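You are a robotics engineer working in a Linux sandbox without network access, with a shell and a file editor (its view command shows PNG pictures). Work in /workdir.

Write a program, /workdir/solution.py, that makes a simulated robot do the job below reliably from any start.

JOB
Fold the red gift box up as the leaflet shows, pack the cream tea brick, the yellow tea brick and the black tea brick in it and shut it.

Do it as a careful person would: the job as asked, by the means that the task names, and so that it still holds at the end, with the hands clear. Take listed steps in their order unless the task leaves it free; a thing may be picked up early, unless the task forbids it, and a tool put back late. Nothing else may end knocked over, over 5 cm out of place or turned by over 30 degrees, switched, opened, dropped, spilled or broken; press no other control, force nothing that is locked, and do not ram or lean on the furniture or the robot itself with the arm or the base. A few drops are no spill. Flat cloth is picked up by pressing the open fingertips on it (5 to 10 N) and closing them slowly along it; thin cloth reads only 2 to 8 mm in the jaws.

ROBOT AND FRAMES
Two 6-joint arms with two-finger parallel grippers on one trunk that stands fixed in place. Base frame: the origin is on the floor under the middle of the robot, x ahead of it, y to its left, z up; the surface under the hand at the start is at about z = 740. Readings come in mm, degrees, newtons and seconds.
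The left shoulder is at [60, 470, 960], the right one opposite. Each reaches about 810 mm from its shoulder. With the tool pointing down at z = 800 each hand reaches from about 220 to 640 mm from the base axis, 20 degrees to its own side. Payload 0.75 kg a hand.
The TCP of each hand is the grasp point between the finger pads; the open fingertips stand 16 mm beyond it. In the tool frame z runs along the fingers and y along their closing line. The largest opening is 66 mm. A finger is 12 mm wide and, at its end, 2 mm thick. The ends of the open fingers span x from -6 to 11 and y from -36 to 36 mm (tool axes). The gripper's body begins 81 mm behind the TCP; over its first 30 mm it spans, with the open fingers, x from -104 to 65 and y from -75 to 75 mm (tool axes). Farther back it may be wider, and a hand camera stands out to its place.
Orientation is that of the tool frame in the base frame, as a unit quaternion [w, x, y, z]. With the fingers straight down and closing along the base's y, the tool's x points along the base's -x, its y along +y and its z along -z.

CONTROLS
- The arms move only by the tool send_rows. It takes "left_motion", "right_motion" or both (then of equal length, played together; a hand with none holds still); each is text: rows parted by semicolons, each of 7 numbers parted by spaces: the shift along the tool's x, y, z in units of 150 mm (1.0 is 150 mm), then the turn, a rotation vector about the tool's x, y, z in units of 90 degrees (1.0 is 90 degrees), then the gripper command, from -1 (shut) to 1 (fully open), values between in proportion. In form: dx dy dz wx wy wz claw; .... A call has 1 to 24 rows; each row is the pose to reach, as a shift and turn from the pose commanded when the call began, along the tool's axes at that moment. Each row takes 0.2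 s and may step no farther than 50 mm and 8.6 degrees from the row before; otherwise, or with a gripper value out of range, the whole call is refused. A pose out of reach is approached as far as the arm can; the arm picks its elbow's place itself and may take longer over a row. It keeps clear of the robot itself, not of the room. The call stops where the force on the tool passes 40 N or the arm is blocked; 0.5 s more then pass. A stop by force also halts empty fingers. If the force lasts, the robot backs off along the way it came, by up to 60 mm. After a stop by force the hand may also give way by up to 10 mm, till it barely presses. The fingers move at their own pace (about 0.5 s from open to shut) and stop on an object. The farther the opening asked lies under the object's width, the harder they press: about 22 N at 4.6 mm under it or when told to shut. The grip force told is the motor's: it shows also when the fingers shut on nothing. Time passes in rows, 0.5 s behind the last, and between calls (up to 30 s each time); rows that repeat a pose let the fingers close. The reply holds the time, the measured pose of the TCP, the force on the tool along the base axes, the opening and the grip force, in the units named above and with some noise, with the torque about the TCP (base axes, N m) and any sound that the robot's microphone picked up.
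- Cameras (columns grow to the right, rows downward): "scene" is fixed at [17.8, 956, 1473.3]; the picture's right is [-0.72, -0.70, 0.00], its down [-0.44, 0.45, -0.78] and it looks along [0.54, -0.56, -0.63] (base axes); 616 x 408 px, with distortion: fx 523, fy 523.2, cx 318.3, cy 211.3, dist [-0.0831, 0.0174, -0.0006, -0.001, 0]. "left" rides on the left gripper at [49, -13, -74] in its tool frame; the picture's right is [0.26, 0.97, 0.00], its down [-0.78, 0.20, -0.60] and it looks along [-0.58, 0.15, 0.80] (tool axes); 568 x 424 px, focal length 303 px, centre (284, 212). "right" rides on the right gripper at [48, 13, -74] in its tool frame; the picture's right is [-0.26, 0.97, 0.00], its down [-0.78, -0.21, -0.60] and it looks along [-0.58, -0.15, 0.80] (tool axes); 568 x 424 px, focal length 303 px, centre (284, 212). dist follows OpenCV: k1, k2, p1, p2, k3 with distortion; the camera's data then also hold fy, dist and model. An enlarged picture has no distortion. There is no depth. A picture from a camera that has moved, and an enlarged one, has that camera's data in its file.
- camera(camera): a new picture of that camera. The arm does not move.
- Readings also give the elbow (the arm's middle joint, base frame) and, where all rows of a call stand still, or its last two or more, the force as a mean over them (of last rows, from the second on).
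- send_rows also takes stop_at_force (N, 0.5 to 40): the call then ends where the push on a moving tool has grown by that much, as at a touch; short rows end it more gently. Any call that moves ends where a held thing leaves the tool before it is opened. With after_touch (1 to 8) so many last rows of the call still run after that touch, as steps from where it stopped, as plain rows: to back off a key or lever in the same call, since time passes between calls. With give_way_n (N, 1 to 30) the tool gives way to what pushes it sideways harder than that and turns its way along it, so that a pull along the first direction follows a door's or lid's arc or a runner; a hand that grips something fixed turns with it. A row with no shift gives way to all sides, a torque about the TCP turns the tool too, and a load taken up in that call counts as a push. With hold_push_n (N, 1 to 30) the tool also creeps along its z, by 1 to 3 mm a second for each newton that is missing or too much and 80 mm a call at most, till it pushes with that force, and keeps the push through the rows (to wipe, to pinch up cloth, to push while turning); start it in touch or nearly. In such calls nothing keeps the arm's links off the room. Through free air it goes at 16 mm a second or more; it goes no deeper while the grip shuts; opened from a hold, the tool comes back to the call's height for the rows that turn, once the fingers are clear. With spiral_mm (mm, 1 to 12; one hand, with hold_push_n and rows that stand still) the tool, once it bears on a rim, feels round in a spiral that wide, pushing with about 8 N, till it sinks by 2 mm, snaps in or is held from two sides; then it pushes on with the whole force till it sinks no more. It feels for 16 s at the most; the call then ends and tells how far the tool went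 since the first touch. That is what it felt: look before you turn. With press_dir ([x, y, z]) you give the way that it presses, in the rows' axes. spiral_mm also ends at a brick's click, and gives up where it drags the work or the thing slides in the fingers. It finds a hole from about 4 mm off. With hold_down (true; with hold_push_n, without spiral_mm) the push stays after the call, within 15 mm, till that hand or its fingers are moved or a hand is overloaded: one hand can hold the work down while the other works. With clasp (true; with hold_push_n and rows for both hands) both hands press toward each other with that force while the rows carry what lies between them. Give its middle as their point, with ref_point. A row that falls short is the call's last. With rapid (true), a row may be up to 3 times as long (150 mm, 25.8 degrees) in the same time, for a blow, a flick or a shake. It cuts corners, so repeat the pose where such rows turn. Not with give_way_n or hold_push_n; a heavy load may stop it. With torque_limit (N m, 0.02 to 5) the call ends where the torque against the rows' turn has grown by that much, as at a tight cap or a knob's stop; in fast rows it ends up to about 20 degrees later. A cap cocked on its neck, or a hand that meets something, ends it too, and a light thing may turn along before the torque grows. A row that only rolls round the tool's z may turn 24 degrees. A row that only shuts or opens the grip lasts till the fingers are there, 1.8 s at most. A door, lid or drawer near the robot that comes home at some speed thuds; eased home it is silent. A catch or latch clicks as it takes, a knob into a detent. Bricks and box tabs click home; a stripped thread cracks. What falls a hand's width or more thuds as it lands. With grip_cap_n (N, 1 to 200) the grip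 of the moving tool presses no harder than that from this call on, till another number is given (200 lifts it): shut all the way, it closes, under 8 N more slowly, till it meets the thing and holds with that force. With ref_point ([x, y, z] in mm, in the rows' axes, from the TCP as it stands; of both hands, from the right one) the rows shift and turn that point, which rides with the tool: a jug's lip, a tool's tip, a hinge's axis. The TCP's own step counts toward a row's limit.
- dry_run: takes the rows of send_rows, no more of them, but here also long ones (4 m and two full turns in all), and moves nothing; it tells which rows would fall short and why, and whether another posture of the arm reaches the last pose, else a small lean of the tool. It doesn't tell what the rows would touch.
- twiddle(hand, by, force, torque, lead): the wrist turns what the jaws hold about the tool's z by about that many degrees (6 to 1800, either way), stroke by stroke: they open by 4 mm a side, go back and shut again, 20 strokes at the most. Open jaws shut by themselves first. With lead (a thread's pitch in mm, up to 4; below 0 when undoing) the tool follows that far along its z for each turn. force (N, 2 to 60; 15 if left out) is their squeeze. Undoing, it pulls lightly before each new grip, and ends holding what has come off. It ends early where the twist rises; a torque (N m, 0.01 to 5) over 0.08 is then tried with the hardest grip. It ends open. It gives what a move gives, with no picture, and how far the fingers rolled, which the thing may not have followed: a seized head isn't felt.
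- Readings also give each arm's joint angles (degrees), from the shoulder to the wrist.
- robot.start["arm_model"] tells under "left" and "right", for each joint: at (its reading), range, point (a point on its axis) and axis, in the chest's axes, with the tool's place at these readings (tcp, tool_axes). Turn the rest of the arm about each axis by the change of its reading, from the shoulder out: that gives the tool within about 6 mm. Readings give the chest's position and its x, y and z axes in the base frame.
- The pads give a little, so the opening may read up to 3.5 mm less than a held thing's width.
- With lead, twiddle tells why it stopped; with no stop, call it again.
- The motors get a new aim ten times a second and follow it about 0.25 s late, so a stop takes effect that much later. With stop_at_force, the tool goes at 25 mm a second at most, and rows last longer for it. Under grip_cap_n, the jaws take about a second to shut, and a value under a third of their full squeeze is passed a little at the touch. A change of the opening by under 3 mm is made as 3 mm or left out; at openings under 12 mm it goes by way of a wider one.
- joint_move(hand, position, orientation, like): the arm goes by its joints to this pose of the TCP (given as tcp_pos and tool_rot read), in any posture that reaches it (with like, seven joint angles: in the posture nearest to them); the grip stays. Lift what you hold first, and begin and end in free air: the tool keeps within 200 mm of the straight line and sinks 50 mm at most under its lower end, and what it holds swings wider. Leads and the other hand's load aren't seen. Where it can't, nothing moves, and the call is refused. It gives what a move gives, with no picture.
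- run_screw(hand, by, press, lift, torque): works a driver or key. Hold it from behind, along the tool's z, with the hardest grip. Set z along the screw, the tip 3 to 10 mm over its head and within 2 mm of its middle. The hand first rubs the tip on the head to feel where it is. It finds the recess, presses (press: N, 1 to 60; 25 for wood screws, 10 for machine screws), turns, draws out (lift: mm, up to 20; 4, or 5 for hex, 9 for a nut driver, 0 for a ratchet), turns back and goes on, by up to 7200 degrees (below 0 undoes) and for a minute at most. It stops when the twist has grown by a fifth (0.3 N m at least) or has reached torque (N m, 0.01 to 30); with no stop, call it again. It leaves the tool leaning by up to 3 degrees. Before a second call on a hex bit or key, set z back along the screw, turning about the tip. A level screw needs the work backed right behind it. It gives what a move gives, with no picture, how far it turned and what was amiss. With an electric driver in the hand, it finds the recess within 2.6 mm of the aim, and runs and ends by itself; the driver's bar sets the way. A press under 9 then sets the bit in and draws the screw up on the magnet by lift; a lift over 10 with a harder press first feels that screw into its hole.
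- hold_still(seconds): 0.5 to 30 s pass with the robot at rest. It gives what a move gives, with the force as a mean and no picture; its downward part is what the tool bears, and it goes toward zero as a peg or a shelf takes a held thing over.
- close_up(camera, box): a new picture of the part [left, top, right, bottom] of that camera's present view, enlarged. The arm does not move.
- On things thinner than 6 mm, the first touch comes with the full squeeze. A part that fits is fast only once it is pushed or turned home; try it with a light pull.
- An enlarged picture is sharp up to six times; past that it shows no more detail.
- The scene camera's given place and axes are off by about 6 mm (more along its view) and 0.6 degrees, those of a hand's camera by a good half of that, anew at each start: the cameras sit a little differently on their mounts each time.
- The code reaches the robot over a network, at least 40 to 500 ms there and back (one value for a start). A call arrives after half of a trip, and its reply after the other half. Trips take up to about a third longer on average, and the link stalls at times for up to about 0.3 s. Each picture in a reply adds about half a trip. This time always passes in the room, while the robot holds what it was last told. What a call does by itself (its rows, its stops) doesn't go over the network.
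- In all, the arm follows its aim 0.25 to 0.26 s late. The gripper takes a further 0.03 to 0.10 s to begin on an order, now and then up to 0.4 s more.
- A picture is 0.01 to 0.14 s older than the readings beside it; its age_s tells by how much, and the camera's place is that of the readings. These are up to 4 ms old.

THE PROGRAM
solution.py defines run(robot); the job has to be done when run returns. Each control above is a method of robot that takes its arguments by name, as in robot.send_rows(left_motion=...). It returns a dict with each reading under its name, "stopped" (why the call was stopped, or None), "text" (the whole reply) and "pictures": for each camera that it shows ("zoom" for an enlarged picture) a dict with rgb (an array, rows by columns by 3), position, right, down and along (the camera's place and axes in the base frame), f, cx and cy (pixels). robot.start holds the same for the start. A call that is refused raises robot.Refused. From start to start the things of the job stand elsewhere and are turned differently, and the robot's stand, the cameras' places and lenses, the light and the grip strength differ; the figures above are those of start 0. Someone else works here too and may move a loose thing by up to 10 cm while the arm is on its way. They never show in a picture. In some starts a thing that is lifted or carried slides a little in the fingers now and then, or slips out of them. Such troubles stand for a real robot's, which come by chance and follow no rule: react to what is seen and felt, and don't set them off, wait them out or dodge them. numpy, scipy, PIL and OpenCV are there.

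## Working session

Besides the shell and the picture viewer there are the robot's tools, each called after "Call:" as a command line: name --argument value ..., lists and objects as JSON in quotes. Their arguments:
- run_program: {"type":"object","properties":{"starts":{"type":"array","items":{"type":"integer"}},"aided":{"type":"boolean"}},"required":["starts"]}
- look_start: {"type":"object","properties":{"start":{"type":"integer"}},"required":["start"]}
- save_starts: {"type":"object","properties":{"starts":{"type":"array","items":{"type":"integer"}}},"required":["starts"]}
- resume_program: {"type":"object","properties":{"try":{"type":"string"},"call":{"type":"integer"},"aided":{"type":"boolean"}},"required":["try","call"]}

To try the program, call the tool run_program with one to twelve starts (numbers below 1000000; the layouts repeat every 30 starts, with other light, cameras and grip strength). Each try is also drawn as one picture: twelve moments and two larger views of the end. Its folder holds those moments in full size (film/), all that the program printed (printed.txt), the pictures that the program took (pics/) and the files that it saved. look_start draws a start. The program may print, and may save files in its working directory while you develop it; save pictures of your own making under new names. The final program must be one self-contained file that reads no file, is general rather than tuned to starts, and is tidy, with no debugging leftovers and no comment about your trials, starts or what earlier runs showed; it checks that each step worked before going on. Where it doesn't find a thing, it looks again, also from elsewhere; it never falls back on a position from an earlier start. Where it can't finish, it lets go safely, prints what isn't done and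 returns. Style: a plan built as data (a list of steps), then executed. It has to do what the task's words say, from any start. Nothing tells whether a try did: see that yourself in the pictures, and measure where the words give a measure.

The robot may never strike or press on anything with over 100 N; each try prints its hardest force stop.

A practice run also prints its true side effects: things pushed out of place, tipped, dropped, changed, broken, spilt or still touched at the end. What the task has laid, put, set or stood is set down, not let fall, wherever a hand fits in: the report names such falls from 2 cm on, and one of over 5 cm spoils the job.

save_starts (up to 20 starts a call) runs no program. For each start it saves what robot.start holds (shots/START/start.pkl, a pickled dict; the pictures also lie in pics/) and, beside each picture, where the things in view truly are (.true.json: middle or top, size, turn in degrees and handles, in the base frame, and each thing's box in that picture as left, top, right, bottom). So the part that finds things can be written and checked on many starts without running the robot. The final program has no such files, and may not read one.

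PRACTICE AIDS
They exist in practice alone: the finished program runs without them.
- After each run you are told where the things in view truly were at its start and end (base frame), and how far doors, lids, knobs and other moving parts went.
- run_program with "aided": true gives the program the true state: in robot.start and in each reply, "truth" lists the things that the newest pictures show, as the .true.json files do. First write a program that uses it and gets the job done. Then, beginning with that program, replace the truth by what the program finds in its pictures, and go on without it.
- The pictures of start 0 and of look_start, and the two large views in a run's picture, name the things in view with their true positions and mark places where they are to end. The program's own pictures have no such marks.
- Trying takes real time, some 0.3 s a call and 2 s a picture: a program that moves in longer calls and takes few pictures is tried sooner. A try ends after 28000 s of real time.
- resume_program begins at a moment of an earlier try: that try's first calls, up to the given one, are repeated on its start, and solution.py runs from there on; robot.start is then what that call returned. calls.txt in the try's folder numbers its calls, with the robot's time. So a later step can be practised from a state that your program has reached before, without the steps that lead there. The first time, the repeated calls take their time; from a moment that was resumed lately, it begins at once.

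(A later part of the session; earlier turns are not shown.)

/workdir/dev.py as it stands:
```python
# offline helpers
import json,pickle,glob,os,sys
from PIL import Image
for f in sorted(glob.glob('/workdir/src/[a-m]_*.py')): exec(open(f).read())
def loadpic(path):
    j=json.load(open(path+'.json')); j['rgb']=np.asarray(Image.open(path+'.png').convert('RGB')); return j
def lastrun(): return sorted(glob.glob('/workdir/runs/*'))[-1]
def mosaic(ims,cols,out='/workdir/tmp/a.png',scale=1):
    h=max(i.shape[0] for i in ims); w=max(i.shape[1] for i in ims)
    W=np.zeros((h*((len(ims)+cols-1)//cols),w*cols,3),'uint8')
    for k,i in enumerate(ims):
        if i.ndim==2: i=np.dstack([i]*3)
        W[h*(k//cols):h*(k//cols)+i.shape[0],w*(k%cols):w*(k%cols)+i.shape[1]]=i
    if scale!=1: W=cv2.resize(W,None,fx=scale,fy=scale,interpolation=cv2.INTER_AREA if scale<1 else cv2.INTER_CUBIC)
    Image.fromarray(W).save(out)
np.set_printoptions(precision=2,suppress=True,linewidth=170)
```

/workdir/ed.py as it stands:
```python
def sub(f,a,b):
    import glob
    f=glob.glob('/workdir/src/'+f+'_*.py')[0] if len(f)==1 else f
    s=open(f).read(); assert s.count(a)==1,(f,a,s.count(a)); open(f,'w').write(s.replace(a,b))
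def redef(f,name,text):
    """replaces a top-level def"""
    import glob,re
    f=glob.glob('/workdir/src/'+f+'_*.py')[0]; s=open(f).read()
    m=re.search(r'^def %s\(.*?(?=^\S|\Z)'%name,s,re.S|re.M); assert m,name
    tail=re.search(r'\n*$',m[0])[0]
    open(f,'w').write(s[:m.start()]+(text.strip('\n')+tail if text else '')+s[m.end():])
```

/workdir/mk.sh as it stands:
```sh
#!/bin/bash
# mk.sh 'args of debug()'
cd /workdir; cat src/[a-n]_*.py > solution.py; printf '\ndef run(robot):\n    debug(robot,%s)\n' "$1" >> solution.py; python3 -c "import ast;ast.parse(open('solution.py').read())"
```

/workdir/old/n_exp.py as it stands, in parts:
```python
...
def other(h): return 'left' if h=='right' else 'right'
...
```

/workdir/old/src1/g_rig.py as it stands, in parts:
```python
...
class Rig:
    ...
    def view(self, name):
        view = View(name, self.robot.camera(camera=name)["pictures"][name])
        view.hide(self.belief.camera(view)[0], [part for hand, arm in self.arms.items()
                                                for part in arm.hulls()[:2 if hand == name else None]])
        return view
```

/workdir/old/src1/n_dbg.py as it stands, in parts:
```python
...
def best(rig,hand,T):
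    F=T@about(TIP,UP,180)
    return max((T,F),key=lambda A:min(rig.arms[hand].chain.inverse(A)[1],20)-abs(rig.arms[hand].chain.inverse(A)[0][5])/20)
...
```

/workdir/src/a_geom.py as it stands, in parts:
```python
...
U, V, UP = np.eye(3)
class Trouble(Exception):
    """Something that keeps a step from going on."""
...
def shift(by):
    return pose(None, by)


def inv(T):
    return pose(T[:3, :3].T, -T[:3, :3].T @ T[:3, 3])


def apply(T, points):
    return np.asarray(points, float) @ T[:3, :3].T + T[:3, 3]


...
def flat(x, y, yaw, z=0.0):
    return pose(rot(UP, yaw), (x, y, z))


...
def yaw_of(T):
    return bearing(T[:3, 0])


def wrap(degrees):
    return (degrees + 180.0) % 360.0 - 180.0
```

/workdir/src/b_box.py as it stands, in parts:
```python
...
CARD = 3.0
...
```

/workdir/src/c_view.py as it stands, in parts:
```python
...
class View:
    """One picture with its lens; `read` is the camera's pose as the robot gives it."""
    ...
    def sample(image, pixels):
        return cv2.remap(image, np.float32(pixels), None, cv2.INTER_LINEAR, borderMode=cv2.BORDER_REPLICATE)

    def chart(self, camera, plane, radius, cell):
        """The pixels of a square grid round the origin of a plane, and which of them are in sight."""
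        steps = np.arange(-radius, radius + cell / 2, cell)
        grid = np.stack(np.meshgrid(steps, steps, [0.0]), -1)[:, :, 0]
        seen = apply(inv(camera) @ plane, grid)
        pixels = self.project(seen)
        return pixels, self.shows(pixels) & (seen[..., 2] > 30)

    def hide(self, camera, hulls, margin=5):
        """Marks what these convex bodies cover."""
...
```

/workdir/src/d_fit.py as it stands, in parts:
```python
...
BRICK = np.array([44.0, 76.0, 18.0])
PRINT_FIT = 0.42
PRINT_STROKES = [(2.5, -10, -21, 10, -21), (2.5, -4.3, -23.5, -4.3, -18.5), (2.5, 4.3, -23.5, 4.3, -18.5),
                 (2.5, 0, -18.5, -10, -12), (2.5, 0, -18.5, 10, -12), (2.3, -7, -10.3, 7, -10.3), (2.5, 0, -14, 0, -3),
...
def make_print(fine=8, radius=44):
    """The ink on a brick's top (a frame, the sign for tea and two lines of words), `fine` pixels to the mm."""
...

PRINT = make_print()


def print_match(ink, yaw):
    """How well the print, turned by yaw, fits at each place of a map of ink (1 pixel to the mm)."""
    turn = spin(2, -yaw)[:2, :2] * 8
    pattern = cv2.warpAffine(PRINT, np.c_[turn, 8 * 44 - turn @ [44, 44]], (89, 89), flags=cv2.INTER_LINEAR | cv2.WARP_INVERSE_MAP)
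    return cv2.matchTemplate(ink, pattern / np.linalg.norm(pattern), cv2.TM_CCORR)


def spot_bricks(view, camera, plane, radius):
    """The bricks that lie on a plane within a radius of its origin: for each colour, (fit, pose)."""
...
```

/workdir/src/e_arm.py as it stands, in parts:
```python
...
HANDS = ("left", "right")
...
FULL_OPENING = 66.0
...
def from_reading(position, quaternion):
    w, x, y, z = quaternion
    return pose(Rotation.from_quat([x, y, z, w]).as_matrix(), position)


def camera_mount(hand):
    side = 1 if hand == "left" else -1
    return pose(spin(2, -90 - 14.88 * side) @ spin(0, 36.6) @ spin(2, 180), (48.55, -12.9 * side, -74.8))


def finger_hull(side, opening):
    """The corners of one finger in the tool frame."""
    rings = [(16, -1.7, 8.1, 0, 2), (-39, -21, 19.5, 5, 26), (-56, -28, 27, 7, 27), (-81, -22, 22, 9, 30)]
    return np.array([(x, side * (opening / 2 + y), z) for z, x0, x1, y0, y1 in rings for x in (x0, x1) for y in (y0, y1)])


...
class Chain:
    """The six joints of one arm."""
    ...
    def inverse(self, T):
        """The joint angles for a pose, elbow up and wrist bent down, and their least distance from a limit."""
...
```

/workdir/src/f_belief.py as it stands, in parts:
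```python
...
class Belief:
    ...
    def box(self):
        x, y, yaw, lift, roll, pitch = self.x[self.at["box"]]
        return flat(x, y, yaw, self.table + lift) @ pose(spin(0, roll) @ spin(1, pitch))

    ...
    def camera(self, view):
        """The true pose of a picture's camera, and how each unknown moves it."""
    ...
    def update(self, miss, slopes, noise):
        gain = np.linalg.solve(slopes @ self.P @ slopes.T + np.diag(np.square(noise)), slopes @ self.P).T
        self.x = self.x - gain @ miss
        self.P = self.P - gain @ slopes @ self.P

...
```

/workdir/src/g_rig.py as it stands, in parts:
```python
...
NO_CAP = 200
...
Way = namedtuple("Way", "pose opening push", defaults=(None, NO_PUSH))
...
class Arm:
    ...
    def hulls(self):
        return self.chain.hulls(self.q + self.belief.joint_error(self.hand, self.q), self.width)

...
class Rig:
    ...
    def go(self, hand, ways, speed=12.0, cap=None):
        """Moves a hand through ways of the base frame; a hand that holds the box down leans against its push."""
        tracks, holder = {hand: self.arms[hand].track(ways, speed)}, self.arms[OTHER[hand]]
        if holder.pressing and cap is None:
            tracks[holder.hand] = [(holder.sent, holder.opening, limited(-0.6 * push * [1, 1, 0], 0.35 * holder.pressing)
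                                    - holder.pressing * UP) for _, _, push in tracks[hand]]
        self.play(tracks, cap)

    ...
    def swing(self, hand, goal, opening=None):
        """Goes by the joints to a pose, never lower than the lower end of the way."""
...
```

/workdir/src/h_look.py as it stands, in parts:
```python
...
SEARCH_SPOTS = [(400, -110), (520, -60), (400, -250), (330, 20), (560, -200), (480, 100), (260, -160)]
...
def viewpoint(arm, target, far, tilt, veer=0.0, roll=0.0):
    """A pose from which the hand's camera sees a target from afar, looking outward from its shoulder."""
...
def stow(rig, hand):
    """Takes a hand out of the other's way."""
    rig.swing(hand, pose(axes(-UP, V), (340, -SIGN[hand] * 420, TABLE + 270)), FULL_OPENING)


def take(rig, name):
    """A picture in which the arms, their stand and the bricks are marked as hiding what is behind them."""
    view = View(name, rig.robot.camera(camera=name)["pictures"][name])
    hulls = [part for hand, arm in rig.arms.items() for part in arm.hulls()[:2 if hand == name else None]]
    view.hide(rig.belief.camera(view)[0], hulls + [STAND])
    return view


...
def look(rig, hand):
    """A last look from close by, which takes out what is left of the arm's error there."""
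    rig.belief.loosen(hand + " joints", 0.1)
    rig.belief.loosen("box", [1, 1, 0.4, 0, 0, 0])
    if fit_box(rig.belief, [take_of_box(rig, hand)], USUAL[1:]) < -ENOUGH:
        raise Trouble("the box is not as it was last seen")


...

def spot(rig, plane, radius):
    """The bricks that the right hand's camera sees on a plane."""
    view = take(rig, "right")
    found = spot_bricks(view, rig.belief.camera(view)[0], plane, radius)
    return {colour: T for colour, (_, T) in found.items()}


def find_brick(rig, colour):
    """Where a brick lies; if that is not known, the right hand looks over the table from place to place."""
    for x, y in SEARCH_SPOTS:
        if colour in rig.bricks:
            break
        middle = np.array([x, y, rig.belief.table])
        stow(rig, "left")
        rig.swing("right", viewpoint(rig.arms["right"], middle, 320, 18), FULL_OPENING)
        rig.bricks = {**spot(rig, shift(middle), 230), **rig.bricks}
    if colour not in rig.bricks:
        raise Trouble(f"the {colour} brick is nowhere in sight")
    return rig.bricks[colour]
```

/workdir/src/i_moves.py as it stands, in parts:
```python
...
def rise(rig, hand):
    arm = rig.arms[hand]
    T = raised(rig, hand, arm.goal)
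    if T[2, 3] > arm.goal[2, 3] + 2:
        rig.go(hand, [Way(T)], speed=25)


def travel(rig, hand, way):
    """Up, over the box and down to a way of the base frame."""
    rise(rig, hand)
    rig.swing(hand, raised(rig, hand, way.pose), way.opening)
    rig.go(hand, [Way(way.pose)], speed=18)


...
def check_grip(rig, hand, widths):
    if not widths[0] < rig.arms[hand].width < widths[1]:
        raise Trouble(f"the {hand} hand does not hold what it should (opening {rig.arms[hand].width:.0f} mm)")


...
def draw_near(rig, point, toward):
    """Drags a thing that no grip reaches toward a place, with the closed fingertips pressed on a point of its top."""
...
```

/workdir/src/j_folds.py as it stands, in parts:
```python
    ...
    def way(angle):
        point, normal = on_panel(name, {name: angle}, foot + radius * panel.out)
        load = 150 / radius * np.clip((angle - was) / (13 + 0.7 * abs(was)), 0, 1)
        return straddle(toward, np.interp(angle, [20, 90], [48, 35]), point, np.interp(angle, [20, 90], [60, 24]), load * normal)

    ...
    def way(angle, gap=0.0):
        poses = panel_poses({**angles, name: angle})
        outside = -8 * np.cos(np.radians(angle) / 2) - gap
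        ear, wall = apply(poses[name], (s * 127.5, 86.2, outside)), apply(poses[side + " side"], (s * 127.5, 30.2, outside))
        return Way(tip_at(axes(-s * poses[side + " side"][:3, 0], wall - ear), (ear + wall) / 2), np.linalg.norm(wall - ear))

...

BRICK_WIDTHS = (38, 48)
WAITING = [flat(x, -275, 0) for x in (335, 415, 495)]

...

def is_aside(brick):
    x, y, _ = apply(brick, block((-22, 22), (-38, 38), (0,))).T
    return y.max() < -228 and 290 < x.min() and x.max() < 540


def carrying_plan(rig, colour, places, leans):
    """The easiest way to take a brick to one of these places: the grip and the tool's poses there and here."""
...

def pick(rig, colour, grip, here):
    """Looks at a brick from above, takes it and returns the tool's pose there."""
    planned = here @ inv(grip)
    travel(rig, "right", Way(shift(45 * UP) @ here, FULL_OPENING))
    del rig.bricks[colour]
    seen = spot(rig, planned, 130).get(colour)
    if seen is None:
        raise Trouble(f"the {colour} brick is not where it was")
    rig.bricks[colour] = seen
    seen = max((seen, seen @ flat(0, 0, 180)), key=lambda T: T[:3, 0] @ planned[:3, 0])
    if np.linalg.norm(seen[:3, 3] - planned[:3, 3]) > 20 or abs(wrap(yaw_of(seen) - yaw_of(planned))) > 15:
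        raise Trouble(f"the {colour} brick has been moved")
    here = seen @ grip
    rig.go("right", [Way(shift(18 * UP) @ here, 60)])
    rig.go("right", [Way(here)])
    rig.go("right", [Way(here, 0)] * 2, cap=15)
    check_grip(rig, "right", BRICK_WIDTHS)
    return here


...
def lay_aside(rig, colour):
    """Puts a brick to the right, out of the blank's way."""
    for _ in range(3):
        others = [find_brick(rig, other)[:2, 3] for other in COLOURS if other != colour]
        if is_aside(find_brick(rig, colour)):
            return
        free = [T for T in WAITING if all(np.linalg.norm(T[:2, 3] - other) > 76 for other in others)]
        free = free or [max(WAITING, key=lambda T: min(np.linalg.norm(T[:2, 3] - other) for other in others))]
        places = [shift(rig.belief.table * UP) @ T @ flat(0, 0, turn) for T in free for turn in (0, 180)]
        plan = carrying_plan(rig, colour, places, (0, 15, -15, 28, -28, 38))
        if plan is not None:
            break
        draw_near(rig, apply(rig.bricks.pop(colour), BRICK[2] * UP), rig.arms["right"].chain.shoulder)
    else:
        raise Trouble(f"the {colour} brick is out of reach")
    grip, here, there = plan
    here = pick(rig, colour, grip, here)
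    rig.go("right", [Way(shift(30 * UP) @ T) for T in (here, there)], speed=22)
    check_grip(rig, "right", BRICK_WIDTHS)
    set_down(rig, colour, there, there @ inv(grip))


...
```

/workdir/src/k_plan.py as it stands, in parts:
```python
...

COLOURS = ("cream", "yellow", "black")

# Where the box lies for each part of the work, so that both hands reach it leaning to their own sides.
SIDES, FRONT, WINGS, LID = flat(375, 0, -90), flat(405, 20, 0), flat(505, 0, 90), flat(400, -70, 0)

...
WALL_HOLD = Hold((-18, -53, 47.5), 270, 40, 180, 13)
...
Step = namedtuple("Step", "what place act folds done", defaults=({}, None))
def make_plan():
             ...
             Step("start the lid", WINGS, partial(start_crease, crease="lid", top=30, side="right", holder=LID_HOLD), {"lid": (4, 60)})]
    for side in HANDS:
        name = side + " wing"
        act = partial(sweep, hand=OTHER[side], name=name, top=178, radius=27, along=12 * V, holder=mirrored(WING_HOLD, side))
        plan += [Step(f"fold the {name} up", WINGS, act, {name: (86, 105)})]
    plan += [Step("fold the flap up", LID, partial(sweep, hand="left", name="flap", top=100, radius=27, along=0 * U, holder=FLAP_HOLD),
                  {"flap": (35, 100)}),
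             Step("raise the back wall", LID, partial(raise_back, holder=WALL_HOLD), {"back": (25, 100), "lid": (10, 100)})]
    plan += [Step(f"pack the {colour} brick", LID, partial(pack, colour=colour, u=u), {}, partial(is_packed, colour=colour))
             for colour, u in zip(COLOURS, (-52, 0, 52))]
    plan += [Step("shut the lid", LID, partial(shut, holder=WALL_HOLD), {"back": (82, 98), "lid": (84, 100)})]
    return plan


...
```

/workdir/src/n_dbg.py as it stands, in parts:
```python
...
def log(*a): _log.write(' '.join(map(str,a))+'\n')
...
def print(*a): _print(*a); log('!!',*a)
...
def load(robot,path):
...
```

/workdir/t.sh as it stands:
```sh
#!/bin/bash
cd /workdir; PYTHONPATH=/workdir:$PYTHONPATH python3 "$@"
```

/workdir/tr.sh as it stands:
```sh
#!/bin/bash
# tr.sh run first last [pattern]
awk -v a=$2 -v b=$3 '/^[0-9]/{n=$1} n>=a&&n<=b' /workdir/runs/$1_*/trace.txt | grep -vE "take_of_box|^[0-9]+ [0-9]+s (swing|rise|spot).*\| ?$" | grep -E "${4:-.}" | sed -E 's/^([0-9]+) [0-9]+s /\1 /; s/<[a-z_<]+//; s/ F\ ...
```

View /workdir/tmp/a.png

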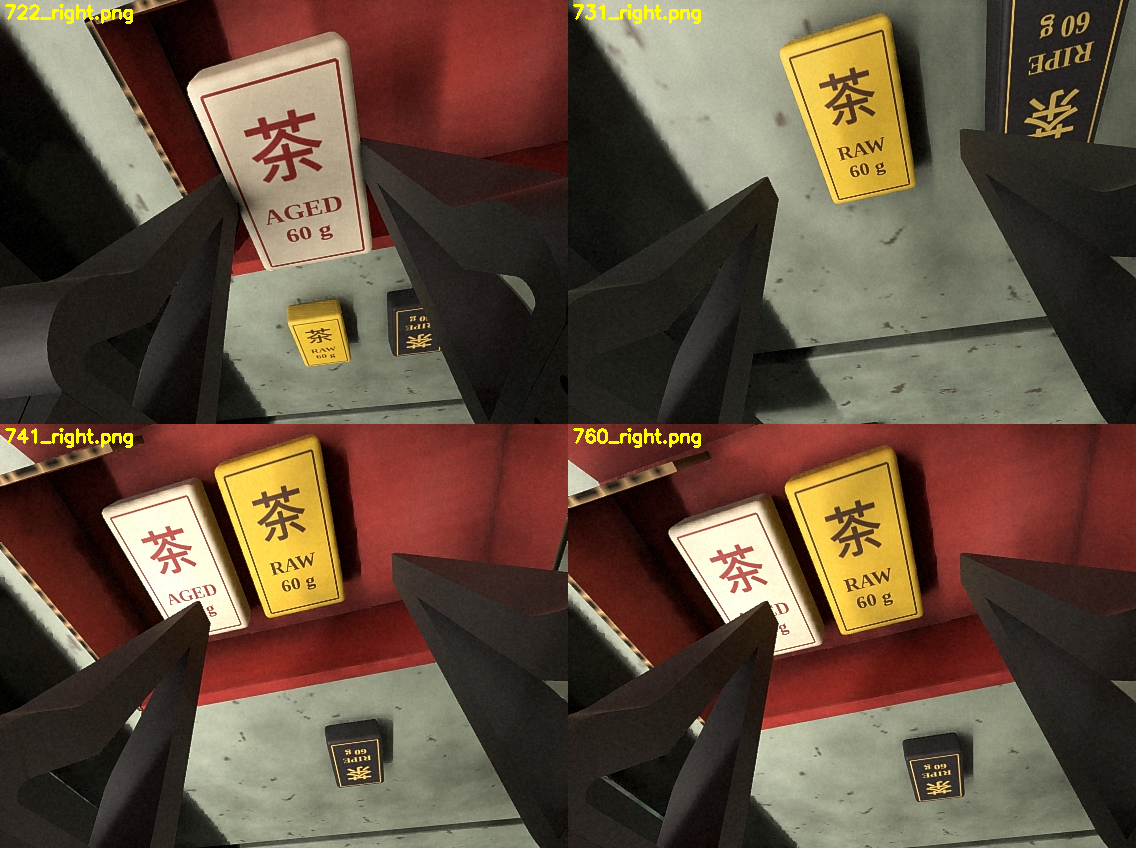

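```bash
cd /workdir && cat > tmp/b1.py <<'E'
from dev import *
exec(open('src/n_dbg.py').read())
d=glob.glob('runs/070_*')[0]
rig,k=load(None,d+'/ck_666.pkl'); be=rig.belief
ims=[]
for n,plane in ((731,flat(334,-274,0,be.table)),(741,be.box@flat(0,3,0,3)),(760,be.box@flat(0,3,0,3)),(726,be.box@flat(-52,3,0,3))):
    v=View('right',loadpic(d+'/pics/%d_right'%n)); C=be.camera(v)[0]
    v.hide(C,[apply(C@inv(camera_mount('right')),finger_hull(s,66)) for s in (1,-1)])
    px,sh=v.chart(C,plane@shift(18*UP),90,0.4); ims.append(np.uint8(v.sample(v.smooth,px)*(0.5+0.5*sh[...,None]))[::-1])
    print(n,{c:(round(f,2),T[:2,3]) for c,(f,T) in spot_bricks(v,C,plane,90).items()})
p=PRINT[::-1]; ims.append(np.uint8(255*(p-p.min())/np.ptp(p))[::3,::3].copy())
mosaic(ims,3)
E
./t.sh tmp/b1.py
```

```text
731 {'yellow': (0.5, array([ 334., -274.])), 'black': (0.51, array([ 415., -277.]))}
!! 731 {'yellow': (0.5, array([ 334., -274.])), 'black': (0.51, array([ 415., -277.]))}
741 {'cream': (0.52, array([344.4, -75.7]))}
!! 741 {'cream': (0.52, array([344.4, -75.7]))}
760 {'cream': (0.5, array([345.4, -75.7]))}
!! 760 {'cream': (0.5, array([345.4, -75.7]))}
726 {'cream': (0.53, array([348.4, -75.6]))}
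!! 726 {'cream': (0.53, array([348.4, -75.6]))}
```

View /workdir/tmp/a.png

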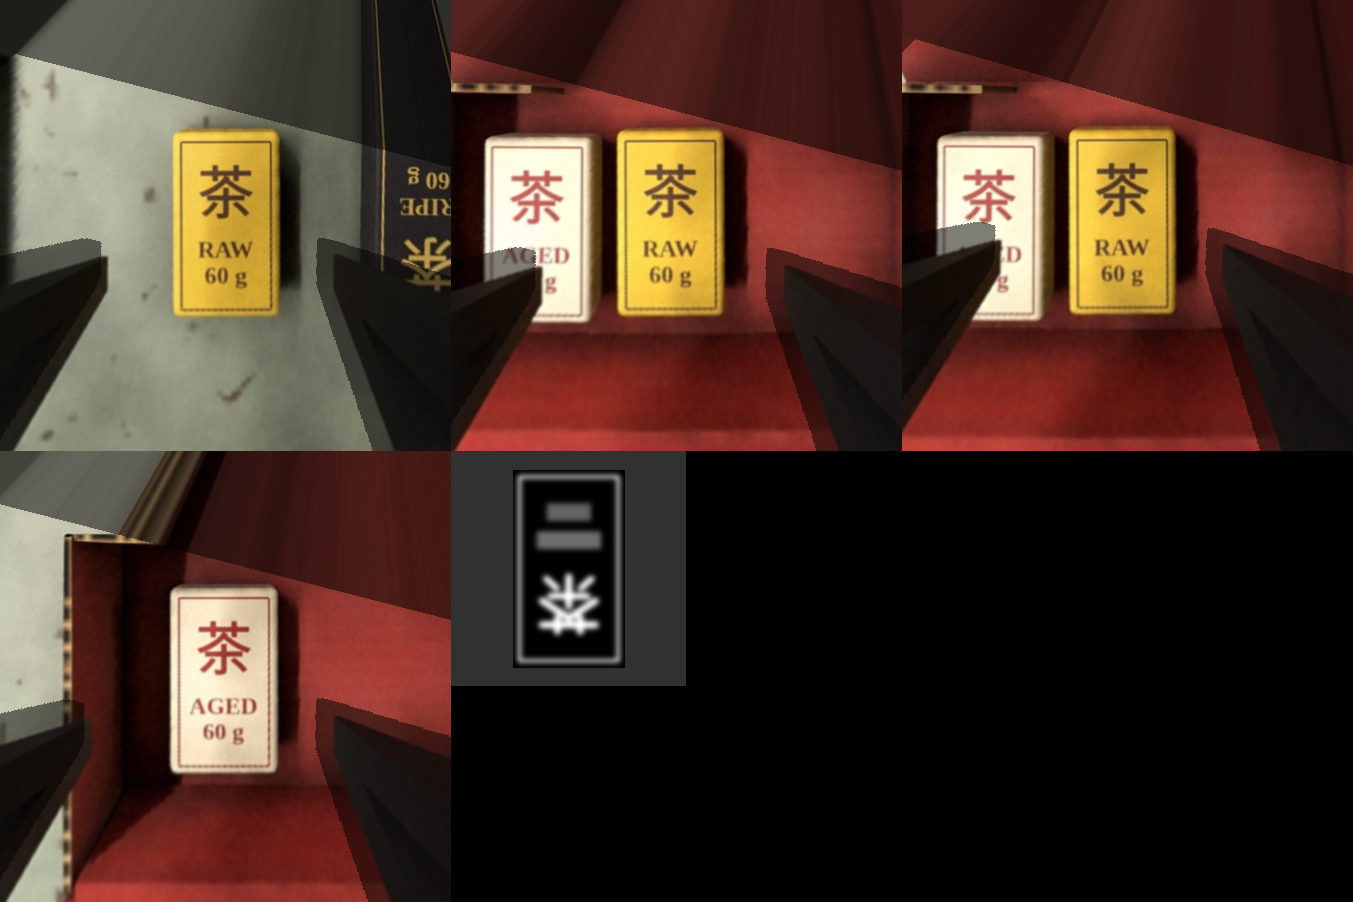

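```bash
cd /workdir && python3 - <<'E'
from ed import *
sub('d','PRINT_FIT = 0.42\n','PRINT_FIT = 0.6\n')
sub('d','''PRINT = make_print()
''','''PRINT = make_print()
FACE = np.stack(np.meshgrid(np.arange(-20.0, 21), np.arange(-36.0, 37), [0.0]), -1)[:, :, 0]
FACE_INK = View.sample(PRINT, 8 * (FACE[..., :2] + 44))
''')
redef('d','spot_bricks','''
def print_fit(ink, shown, place):
    """How closely the ink on a brick's top at this place (x, y, yaw) follows the print; 1 is best."""
    pixels = apply(flat(*place), FACE)[..., :2]
    seen = View.sample(shown, pixels) > 0.99
    if seen.mean() < 0.4:
        return 0.0
    found, wanted = (values[seen] - values[seen].mean() for values in (View.sample(ink, pixels), FACE_INK))
    return float(found @ wanted / (np.linalg.norm(found) * np.linalg.norm(wanted) + 1e-9) * seen.mean() ** 0.3)


def likely_places(ink, count=6):
    """The places (x, y, yaw) of a map of ink that are most like the print."""
    energy = np.sqrt(cv2.blur(ink * ink, (57, 57))[44:-44, 44:-44] + 0.002)
    fits, yaws = np.full(energy.shape, -np.inf), np.zeros(energy.shape)
    for yaw in range(0, 360, 5):
        fit = print_match(ink, yaw) / energy
        fits, yaws = np.maximum(fit, fits), np.where(fit > fits, yaw, yaws)
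    for _ in range(count):
        x, y = cv2.minMaxLoc(fits)[3]
        cv2.circle(fits, (x, y), 25, -1e9, -1)
        yield np.array([x + 44, y + 44, yaws[y, x]])


def spot_bricks(view, camera, plane, radius):
    """The bricks that lie on a plane within a radius of its origin: for each colour, (fit, pose)."""
    pixels, shown = view.chart(camera, plane @ shift(BRICK[2] * UP), radius + 44, 1.0)
    colour, shown = view.sample(view.smooth, pixels), np.float32(shown)
    light = cv2.GaussianBlur(np.log(colour[..., 1] + 12), (0, 0), 0.6)
    disc, found = cv2.getStructuringElement(cv2.MORPH_ELLIPSE, (9, 9)), {}
    steps = np.vstack([np.zeros(3), np.diag([0.5, 0.5, 1]), -np.diag([0.5, 0.5, 1])])
    for kind, names in ((cv2.MORPH_BLACKHAT, ("cream", "yellow")), (cv2.MORPH_TOPHAT, ("black", "black"))):
        ink = np.sqrt(cv2.morphologyEx(light, kind, disc) + 0.02)
        soft = cv2.GaussianBlur(ink, (0, 0), 0.9)
        for place in likely_places((ink - cv2.blur(ink, (41, 41))) * shown):
            for _ in range(8):
                place = max(place + steps, key=partial(print_fit, soft, shown))
            fit, face = print_fit(soft, shown, place), apply(flat(*place), FACE)[..., :2]
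            if fit > PRINT_FIT:
                red, _, blue = np.percentile(View.sample(colour, face)[View.sample(shown, face) > 0.99], 70, 0)
                name = names[int(blue < 0.5 * red)]
                if fit > found.get(name, (0,))[0]:
                    found[name] = fit, plane @ flat(place[0] - radius - 44, place[1] - radius - 44, place[2])
    return found
''')
E
./t.sh tmp/b1.py | grep -v '!!'; ls shots/0 shots/0/pics; python3 -c "
import json;print([ (t['name'],t.get('centre'),t.get('yaw'),t.keys()) for t in json.load(open('/workdir/shots/0/pics/000_right.true.json'))][:3])" 2>&1 | cut -c1-900; grep -l spot_bricks tmp/*.py
```

```text
731 {'yellow': (0.84, array([ 334.5, -274. ])), 'black': (0.72, array([ 414.5, -277. ]))}
741 {'cream': (0.77, array([345.4, -75.7])), 'yellow': (0.84, array([399.4, -72. ]))}
760 {'cream': (0.72, array([345.9, -75.1])), 'yellow': (0.83, array([399.3, -71.5]))}
726 {'cream': (0.84, array([348.9, -75.6]))}
shots/0:
pics
start.pkl

shots/0/pics:
000_left.json
000_left.png
000_left.true.json
000_right.json
000_right.png
000_right.true.json
000_scene.json
000_scene.png
000_scene.true.json
Traceback (most recent call last):
  File "<string>", line 2, in <module>
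    import json;print([ (t['name'],t.get('centre'),t.get('yaw'),t.keys()) for t in json.load(open('/workdir/shots/0/pics/000_right.true.json'))][:3])
                         ~^^^^^^^^
TypeError: string indices must be integers, not 'str'
tmp/b1.py
tmp/v2.py
```

```bash
cd /workdir && cat tmp/v2.py; head -c 700 shots/0/pics/000_right.true.json
```

```text
from dev import *
import time
PRINT_FIT=0.05
for s in range(20):
    st=pickle.load(open(f'shots/{s}/start.pkl','rb')); ch={h:Chain(h,st) for h in HANDS}; be=Belief(ch,740.)
    tr=json.load(open(f'shots/{s}/pics/000_right.true.json')); tr=tr if isinstance(tr,list) else tr['things']; bs=[t for t in tr if t['name']=='tea brick']
    v=View('right',st['pictures']['right']); q=ch['right'].inverse(from_reading(st['right_tcp_pos'],st['right_tool_rot']))[0]
    v.hide(v.read,ch['right'].hulls(q,66)[:2],3)
    t0=time.time(); f=spot_bricks(v,v.read,shift((420,-120,740)),260); out=[]
    for n,(fit,T) in f.items():
        b=min(bs,key=lambda b: np.linalg.norm(T[:2,3]-b['centre'][:2])) if bs else None
        out.append('%s %.2f d%d a%d'%(n[0],fit,np.linalg.norm(T[:2,3]-b['centre'][:2]),wrap(2*(yaw_of(T)-b['yaw']))/2) if b else '%s %.2f'%(n[0],fit))
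    print(s,len(bs),out,'%.1fs'%(time.time()-t0))
{"time_s": 0.0, "things": [{"name": "red gift box", "centre": [381.0, 175.0, 741.0], "size": [203.0, 123.0, 3.0], "yaw": -75.0, "tilt": 0, "foot_top_z": [740.0, 743.0]}, {"name": "tea brick", "centre": [412.0, -17.0, 749.0], "size": [44.0, 76.0, 18.0], "yaw": 132.0, "tilt": 0, "foot_top_z": [740.0, 758.0], "box": [403, 0, 517, 78]}, {"name": "red gift box inside", "top": [383.0, 176.0, 743.0], "size": [176.0, 86.0], "yaw": -75.0}, {"name": "tea brick", "centre": [529.0, -192.0, 749.0], "size": [44.0, 76.0, 18.0], "yaw": -78.0, "tilt": 0, "foot_top_z": [740.0, 758.0], "box": [256, 154, 321, 225]}, {"name": "tea brick", "centre": [541.0, -81.0, 749.0], "size": [44.0, 76.0, 18.0], "yaw": -72.0,
```

```bash
cd /workdir && cat > tmp/v2.py <<'E'
from dev import *
import time
PRINT_FIT=0.3
for s in range(20):
    st=pickle.load(open(f'shots/{s}/start.pkl','rb')); ch={h:Chain(h,st) for h in HANDS}
    tr=json.load(open(f'shots/{s}/pics/000_right.true.json'))['things']; bs=[t for t in tr if t['name']=='tea brick']
    v=View('right',st['pictures']['right']); q=ch['right'].inverse(from_reading(st['right_tcp_pos'],st['right_tool_rot']))[0]
    v.hide(v.read,ch['right'].hulls(q,66)[:2],3)
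    t0=time.time(); f=spot_bricks(v,v.read,shift((420,-120,740)),260); out=[]
    for n,(fit,T) in f.items():
        b=min(bs,key=lambda b: np.linalg.norm(T[:2,3]-b['centre'][:2])) if bs else None
        out.append('%s %.2f d%d a%d'%(n[0],fit,np.linalg.norm(T[:2,3]-b['centre'][:2]),wrap(2*(yaw_of(T)-b['yaw']))/2) if b else '%s %.2f'%(n[0],fit))
    print(s,len(bs),out,'%.1fs'%(time.time()-t0))
E
./t.sh tmp/v2.py
```

```text
0 3 ['c 0.78 d15 a2', 'y 0.74 d11 a2'] 0.7s
1 3 ['c 0.75 d11 a5'] 0.7s
2 3 ['b 0.72 d19 a-3'] 0.7s
3 3 ['y 0.79 d16 a0', 'c 0.63 d24 a0', 'b 0.81 d13 a1'] 0.6s
4 3 ['c 0.81 d4 a0', 'y 0.80 d5 a0'] 0.6s
5 3 ['y 0.71 d27 a3', 'c 0.70 d23 a3'] 0.6s
6 3 ['y 0.81 d8 a-3'] 0.6s
7 3 [] 0.6s
8 3 ['c 0.84 d14 a-3', 'y 0.76 d8 a-4'] 0.6s
9 3 ['c 0.80 d16 a-3', 'y 0.76 d22 a-3'] 0.6s
10 3 ['y 0.75 d13 a-1', 'c 0.80 d13 a1'] 0.6s
11 3 ['c 0.73 d9 a-3', 'y 0.81 d16 a-2', 'b 0.76 d16 a-2'] 0.6s
12 3 ['c 0.64 d15 a-1', 'y 0.79 d20 a-1'] 0.6s
13 3 ['y 0.83 d10 a0', 'c 0.76 d11 a-1', 'b 0.64 d10 a0'] 0.6s
14 3 ['c 0.72 d14 a1', 'y 0.65 d15 a1'] 0.6s
15 3 ['c 0.79 d19 a3', 'b 0.80 d9 a4'] 0.6s
16 3 ['y 0.76 d11 a2', 'c 0.73 d12 a1'] 0.6s
17 3 ['y 0.70 d15 a0', 'c 0.79 d14 a0', 'b 0.65 d13 a0'] 0.6s
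18 3 ['c 0.75 d18 a1', 'y 0.80 d13 a2'] 0.7s
19 3 ['c 0.80 d15 a0', 'y 0.67 d26 a1', 'b 0.70 d16 a0'] 0.7s
```

```bash
cd /workdir && sed -i 's/^PRINT_FIT=0.3/import dev; dev.PRINT_FIT=0.3/' tmp/v2.py && sed -i "s/out.append('%s %.2f d%d/fit<.63 and out.append('%s %.2f d%d/" tmp/v2.py && ./t.sh tmp/v2.py | tr '\n' ';'
```

```text
0 3 ['b 0.55 d13 a2'] 0.6s;1 3 ['y 0.49 d19 a2', 'b 0.48 d25 a5'] 0.6s;2 3 ['c 0.49 d40 a-29'] 0.6s;3 3 [] 0.6s;4 3 ['b 0.54 d3 a1'] 0.5s;5 3 ['b 0.43 d214 a-47'] 0.6s;6 3 ['c 0.50 d67 a-11', 'b 0.50 d7 a-3'] 0.6s;7 3 ['c 0.46 d133 a18', 'b 0.55 d6 a2'] 0.6s;8 3 ['b 0.55 d19 a-3'] 0.6s;9 3 ['b 0.55 d11 a-3'] 0.6s;10 3 ['b 0.45 d12 a1'] 0.6s;11 3 [] 0.6s;12 3 ['b 0.60 d20 a-2'] 0.6s;13 3 [] 0.6s;14 3 ['b 0.49 d42 a4'] 0.6s;15 3 [] 0.6s;16 3 ['b 0.49 d16 a1'] 0.6s;17 3 [] 0.6s;18 3 ['b 0.42 d33 a-76'] 0.6s;19 3 [] 0.6s;
```

```bash
cd /workdir && python3 - <<'E'
from ed import *
sub('d','PRINT_FIT = 0.6\n','PRINT_FIT = 0.56\n')
redef('h','spot','''
def spot(rig, plane, radius):
    """Notes where the right hand's camera sees bricks on a plane; returns their colours."""
    view = take(rig, "right")
    found = spot_bricks(view, rig.belief.camera(view)[0], plane, radius)
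    rig.bricks.update({colour: T for colour, (_, T) in found.items()})
    return set(found)


def look_over(rig, middle, far=320):
    stow(rig, "left")
    rig.swing("right", viewpoint(rig.arms["right"], middle, far, 18), FULL_OPENING)
    return spot(rig, shift(middle), 0.7 * far)
''')
redef('h','find_brick','''
def find_brick(rig, colour):
    """Where a brick lies; if that is not known, the right hand looks over the table from place to place."""
    for far in (320, 240):
        for x, y in SEARCH_SPOTS:
            if colour in rig.bricks or colour in look_over(rig, np.array([x, y, rig.belief.table]), far):
                return rig.bricks[colour]
    raise Trouble(f"the {colour} brick is nowhere in sight")
''')
s=open('src/j_folds.py').read()
s=s[:s.index('def pick(rig')]+'''def facing(T, other):
    """A brick's pose, half turned if that brings it nearer to another."""
    return max((T, T @ flat(0, 0, 180)), key=lambda turned: turned[:3, 0] @ other[:3, 0])


def is_near(brick, place, mm, degrees):
    brick = facing(brick, place)
    return np.linalg.norm((brick - place)[:2, 3]) < mm and abs(wrap(yaw_of(brick) - yaw_of(place))) < degrees


def pick(rig, colour, places, leans):
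    """Takes a brick after a last look from above; returns the tool's pose there and the place to carry it to."""
    for _ in range(5):
        find_brick(rig, colour)
        plan = carrying_plan(rig, colour, places, leans)
        brick = rig.bricks.pop(colour)
        if plan is None:
            draw_near(rig, apply(brick, BRICK[2] * UP), rig.arms["right"].chain.shoulder)
            continue
        grip, here, there = plan
        stow(rig, "left")
        travel(rig, "right", Way(shift(45 * UP) @ here, FULL_OPENING))
        if colour in spot(rig, brick, 130) and is_near(rig.bricks[colour], brick, 20, 15):
            here = facing(rig.bricks.pop(colour), here @ inv(grip)) @ grip
            rig.go("right", [Way(shift(18 * UP) @ here, 60)])
            rig.go("right", [Way(here)])
            rig.go("right", [Way(here, 0)] * 2, cap=15)
            check_grip(rig, "right", BRICK_WIDTHS)
            return grip, here, there @ inv(grip)
        rise(rig, "right")
    raise Trouble(f"the {colour} brick cannot be taken")


def carry(rig, poses, height):
    """Carries the brick at a height over these poses of the tool."""
    rig.go("right", [Way(shift(height * UP) @ T) for T in poses], speed=20)
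    check_grip(rig, "right", BRICK_WIDTHS)


def grip_as_seen(rig, colour, grip):
    """The grip on the carried brick, which may have slid in the fingers."""
    tool = rig.arms["right"].tool
    brick = tool @ inv(grip)
    view = take(rig, "right")
    _, seen = spot_bricks(view, rig.belief.camera(view)[0], brick, 25).get(colour, (0, brick))
    rig.bricks[colour] = facing(seen, brick)
    return inv(rig.bricks[colour]) @ tool


def set_down(rig, colour, place, grip):
    """Lowers the brick, lets go and looks where it lies."""
    there = place @ grip
    rig.bricks.pop(colour, None)
    rig.go("right", [Way(shift(4 * UP) @ there), Way(there, None, -2 * UP)], speed=14)
    rig.go("right", [Way(there, 51)] * 2, cap=NO_CAP)
    rig.go("right", [Way(shift(20 * UP) @ there), Way(shift(55 * UP) @ there, FULL_OPENING)], speed=16)
    spot(rig, place, 60)
    rise(rig, "right")
    find_brick(rig, colour)


def lay_aside(rig, colour):
    """Puts a brick to the right, out of the blank's way."""
    others = [find_brick(rig, other)[:2, 3] for other in COLOURS if other != colour]
    if is_aside(rig, colour):
        return
    room = [min(np.linalg.norm(T[:2, 3] - other) for other in others) for T in WAITING]
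    free = [shift(rig.belief.table * UP) @ T for T, gap in zip(WAITING, room) if gap >= min(76, max(room))]
    grip, here, place = pick(rig, colour, [T @ flat(0, 0, turn) for T in free for turn in (0, 180)], (0, 15, -15, 28, -28, 38))
    carry(rig, [here, place @ grip], 30)
    set_down(rig, colour, place, grip)


def slot(rig, colour):
    """The place of a brick on the box's floor."""
    return rig.belief.box @ flat(SLOTS[colour], 3, 0, CARD)


def is_packed(rig, colour):
    return colour in rig.bricks and is_near(rig.bricks[colour], slot(rig, colour), 12, 10)


def pack(rig, colour):
    """Sets a brick on the box's floor; if the box has been moved meanwhile, the brick goes back."""
    find_brick(rig, colour)
    if is_packed(rig, colour):
        return
    grip, here, place = pick(rig, colour, [slot(rig, colour)], (0, -15, 15, 28))
    carry(rig, [here, shift(-CARD * UP) @ place @ grip], 57)
    grip = grip_as_seen(rig, colour, grip)
    try:
        look(rig, "right")
    except Trouble:
        carry(rig, [here], 57)
        set_down(rig, colour, here @ inv(grip), grip)
        raise
    carry(rig, [slot(rig, colour) @ grip], 54)
    set_down(rig, colour, slot(rig, colour), grip)


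def count_bricks(rig):
    """Looks into the box and packs again what is not at its place."""
    rig.bricks.clear()
    look_over(rig, apply(rig.belief.box, (0, -10, CARD)), 240)
    for colour in COLOURS:
        pack(rig, colour)
'''
s=s.replace('''def is_aside(brick):
    x, y, _ = apply(brick, block''','''def is_aside(rig, colour):
    x, y, _ = apply(find_brick(rig, colour), block''').replace('''BRICK_WIDTHS = (38, 48)
''','''COLOURS = ("cream", "yellow", "black")
SLOTS = dict(zip(COLOURS, (-52, 0, 52)))        # along the box's U
BRICK_WIDTHS = (38, 48)
''').replace('''returns the tool's pose there and the place to carry it to.''','''returns the grip, the tool's pose there and the place to carry it to.''')
open('src/j_folds.py','w').write(s)
sub('k','''COLOURS = ("cream", "yellow", "black")

''','')
sub('k','''partial(pack, colour=colour, u=u), {}, partial(is_packed, colour=colour))
             for colour, u in zip(COLOURS, (-52, 0, 52))]
    plan += [Step("shut the lid", LID, partial(shut, holder=WALL_HOLD), {"back": (82, 98), "lid": (84, 100)})]''',
'''partial(pack, colour=colour), {}, partial(is_packed, colour=colour))
             for colour in COLOURS]
    plan += [Step("check the bricks", LID, count_bricks, {}, lambda rig: all(is_packed(rig, colour) for colour in COLOURS)),
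             Step("shut the lid", LID, partial(shut, holder=WALL_HOLD), {"back": (82, 98), "lid": (84, 100), "flap": (70, 125)})]''')
E
./mk.sh 'ck=("070",651),tries=2'
```

```text
(no output)
```

Call:
resume_program --try "070_start12" --call 651 --aided true

```text
start 12: the program ran to its end; ended at 1313 s after 116 calls; force stops 0; side effects: none; picture: runs/071_start12/film.png
truly, at the start (base frame, mm): red gift box middle [406.0, 112.0, 741.0], turned 31.0 degrees; tea brick middle [551.0, -61.0, 749.0], turned 58.0 degrees; red gift box inside top [405.0, 113.0, 743.0], turned 31.0 degrees; tea brick middle [279.0, -153.0, 749.0], turned 10.0 degrees; tea brick middle [368.0, -188.0, 749.0], turned 105.0 degrees; red gift box back wall middle [363.0, 185.0, 741.0], turned to -0.0 degrees (shut 90.0, open 0.0); red gift box left back ear middle [257.0, 121.0, 741.0], turned to 0.0 degrees (shut 90.0, open 0.0); red gift box left side middle [299.0, 49.0, 741.0], turned to 0.0 degrees (shut 90.0, open 0.0); red gift box lid middle [323.0, 253.0, 741.0], turned to -0.0 degrees (shut 90.0, open 0.0); red gift box left lid wing middle [224.0, 197.0, 741.0], turned to 0.0 degrees (shut 90.0, open 0.0); red gift box left front ear middle [343.0, -26.0, 741.0], turned to -0.0 degrees (shut 90.0, open 0.0); red gift box front wall middle [449.0, 39.0, 741.0], turned to -0.0 degrees (shut 90.0, open 0.0); red gift box lid flap middle [285.0, 317.0, 741.0], turned to 0.0 degrees (shut 90.0, open 0.0); red gift box right back ear middle [470.0, 247.0, 741.0], turned to 0.0 degrees (shut 90.0, open 0.0); red gift box right lid wing middle [419.0, 313.0, 741.0], turned to 0.0 degrees (shut 90.0, open 0.0); red gift box wall top middle [462.0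, 17.0, 741.0], turned to -0.0 degrees (shut 90.0, open 0.0)
truly, at the end (base frame, mm): red gift box middle [400.0, -72.0, 741.0], turned 2.0 degrees; tea brick middle [343.0, -73.0, 752.0], turned 3.0 degrees; red gift box inside top [400.0, -70.0, 743.0], turned 2.0 degrees; tea brick middle [397.0, -70.0, 752.0], turned 2.0 degrees; tea brick middle [452.0, -66.0, 752.0], turned -178.0 degrees; red gift box left lid wing middle [300.0, 44.0, 826.0], turned to 94.1 degrees (shut 90.0, open 0.0); red gift box lid flap middle [394.0, 88.0, 878.0], turned to 47.4 degrees (shut 90.0, open 0.0); red gift box lid middle [395.0, 59.0, 814.0], turned to 19.1 degrees (shut 90.0, open 0.0); red gift box left side middle [299.0, -76.0, 764.0], turned to 89.2 degrees (shut 90.0, open 0.0); red gift box left back ear middle [322.0, -17.0, 764.0], turned to 90.9 degrees (shut 90.0, open 0.0); red gift box wall top middle [403.0, -130.0, 787.0], turned to 88.8 degrees (shut 90.0, open 0.0); red gift box left front ear middle [330.0, -133.0, 764.0], turned to 89.6 degrees (shut 90.0, open 0.0); red gift box inner wall middle [403.0, -126.0, 765.0], turned to 90.3 degrees (shut 90.0, open 0.0); red gift box front wall middle [403.0, -133.0, 764.0], turned to 89.3 degrees (shut 90.0, open 0.0); red gift box back wall middle [397.0, 8.0, 755.0], turned to 35.5 degrees (shut 90.0, open 0.0); red gift box right lid wing middle [492.0, 51.0, 826.0], turned to 93.1 degrees (shut 90.0, open 0.0)
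truly, parts that move: red gift box back wall turns from 90 (shut) to 0 (open) degrees: -0 at the start, -1.3 to 80.9 on the way, 35.5 at the end; red gift box left back ear turns from 90 (shut) to 0 (open) degrees: 0 at the start, 0 to 90.9 on the way, 90.9 at the end; red gift box left side turns from 90 (shut) to 0 (open) degrees: 0 at the start, 0 to 89.2 on the way, 89.2 at the end; red gift box lid turns from 90 (shut) to 0 (open) degrees: -0 at the start, -0 to 34.6 on the way, 19.1 at the end; red gift box left lid wing turns from 90 (shut) to 0 (open) degrees: 0 at the start, 0 to 94.2 on the way, 94.1 at the end; red gift box left front ear turns from 90 (shut) to 0 (open) degrees: -0 at the start, -0 to 89.6 on the way, 89.6 at the end; red gift box front wall turns from 90 (shut) to 0 (open) degrees: -0 at the start, -0 to 90.5 on the way, 89.3 at the end; red gift box lid flap turns from 90 (shut) to 0 (open) degrees: 0 at the start, 0 to 97.1 on the way, 47.4 at the end
check the bricks: the cream brick cannot be taken
check the bricks: the cream brick cannot be taken
```

```bash
cd /workdir && cat runs/071_*/log.txt | cut -c1-250; ./tr.sh 071 652 720 | head -70
```

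```text
23 pack the cream brick [668 1150s/17s] box [401. -76.] 1 err [ 0.3 -3.5 -0.6] -0.7 front=89(90) top=89(81) inner=90(101) back=36(35) lid=19(20) flap=47(47) rs=90(89) rbe=100(100) rw=93(90) ls=89(89) lfe=90(89) lbe=91(92) lw=94(96)
24 pack the yellow brick [684 1171s/32s] box [401. -76.] 1 err [ 0.3 -3.5 -0.6] -0.7 top=89(81) inner=90(101) rw=93(90)
25 pack the black brick [700 1192s/48s] box [401. -76.] 1 err [ 1.3 -3.5 -0.6] -0.7 top=89(81) inner=90(101) rfe=90(89) rw=93(90)
!! check the bricks: the cream brick cannot be taken
!! check the bricks: the cream brick cannot be taken
26 check the bricks FAILED [767 1313s/117s] box [401. -75.] 1 err [ 1.2 -3.2 -0.6] -0.9 top=89(81) inner=90(101) rw=93(90)
652 swing l[-57 496 254] lag[1 0 1] w66.0 | front=89 top=89 inner=90 back=36 lid=19 flap=47 rs=90 rbe=100 rw=93 ls=89 lbe=91 lw=94 x=401 y=-72 z=741 yaw=2
655 travel r[ 89 -205 52] lag[0 1 -0] w66.0 | 
   spot cream 0.82 [ 492. -276.] err [-1.5 -4.5] -1; black 0.77 [ 416. -276.] err [-1.  -3.5] -1
657 pick r[ 87 -203 25] lag[0 0 0] w60.0 | 
658 pick r[ 87 -203 8] lag[0 0 -0] w60.0 | 
659 pick r[ 86 -203 6] lag[1 0 1] w43.5 | 
660 carry r[-52 0 63] lag[0 3 2] w43.5 | 
661 grip_as_seen | lfe=90
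   spot cream 0.85 [349. -75.] err [ 0.3 -3.3] -1
   look r 26/26 [0.9 0.5 0.5]
663 carry r[-53 2 63] lag[1 1 2] w43.5 | 
664 set_down r[-53 2 10] lag[1 0 1] w43.5 | 
665 set_down r[-53 1 7] lag[1 2 4] w51.3 | 
666 set_down r[-52 3 65] lag[0 0 1] w66.0 | 
   spot cream 0.85 [348. -75.] err [ 0.2 -2.7] -1
== 24 pack the yellow brick
671 travel r[-69 -198 53] lag[-1 1 -1] w66.0 | 
   spot yellow 0.85 [ 334. -274.] err [-0.5 -3. ] -1; black 0.74 [ 416. -277.] err [-1.5 -5. ] 0
673 pick r[-70 -198 25] lag[-1 1 0] w59.4 | 
674 pick r[-71 -198 7] lag[0 1 0] w59.4 | 
675 pick r[-71 -198 6] lag[-1 1 1] w43.5 | 
676 carry r[-2 1 63] lag[2 2 2] w43.5 | 
677 grip_as_seen | 
   spot yellow 0.87 [399. -74.] err [ 0.  -5.3] -1
   look r 39/54 [-0.5 -0.  -0. ]
679 carry r[-2 2 63] lag[2 1 2] w43.5 | 
680 set_down r[-3 2 9] lag[3 1 2] w43.5 | 
681 set_down r[-2 2 7] lag[2 1 4] w51.3 | 
682 set_down r[-1 3 65] lag[1 0 1] w66.0 | 
   spot cream 0.79 [344. -75.] err [ 0.7 -1.8] -2; yellow 0.83 [399. -73.] err [ 0.7 -3.1] -1
== 25 pack the black brick
687 travel r[ 9 -202 53] lag[0 1 -1] w66.0 | 
   spot black 0.84 [ 416. -276.] err [-1.5 -4. ] -1
689 pick r[ 9 -201 25] lag[0 0 0] w59.4 | 
690 pick r[ 9 -200 7] lag[0 0 0] w59.4 | 
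691 pick r[ 9 -201 6] lag[1 0 2] w43.5 | 
692 carry r[51 2 63] lag[1 1 2] w43.5 | 
693 grip_as_seen | 
   spot black 0.84 [452. -74.] err [-0.2 -6.8] -1
   look r 23/37 [0.8 0.2 1.2]
695 carry r[52 3 63] lag[0 1 2] w43.5 | 
696 set_down r[51 3 8] lag[1 1 3] w43.5 | 
697 set_down r[50 2 7] lag[2 2 4] w51.3 | x=400
698 set_down r[51 3 65] lag[1 1 1] w66.0 | 
699 spot | rfe=90
   spot yellow 0.80 [397. -73.] err [ 0.2 -3.1] -1; black 0.81 [452. -71.] err [-0.3 -4.9] -1
== 26 check the bricks
   spot cream 0.56 [328. -62.] err [-14.5  11. ] -88; yellow 0.82 [397. -74.] err [ 0.5 -3.5] -1; black 0.73 [452. -72.] err [-0.  -5.5] -1
708 travel r[-74 16 57] lag[1 -1 -1] w66.0 | 
   spot yellow 0.80 [396. -74.] err [-1.2 -3.7] -1; cream 0.83 [343. -75.] err [-0.3 -2.3] -2; black 0.74 [450. -72.] err [-2.2 -6. ] -1
713 travel r[-58 1 56] lag[0 0 0] w66.0 | 
   spot cream 0.59 [328. -63.] err [-15.   10.4] -88; yellow 0.76 [397. -73.] err [-0.3 -3.4] -1
718 travel r[-74 15 56] lag[1 0 -0] w66.0 | 
   spot yellow 0.80 [396. -74.] err [-1.3 -3.7] -1; cream 0.83 [343. -75.] err [ 0.1 -2.3] -1; black 0.73 [450. -72.] err [-2.2 -6. ] -1
```

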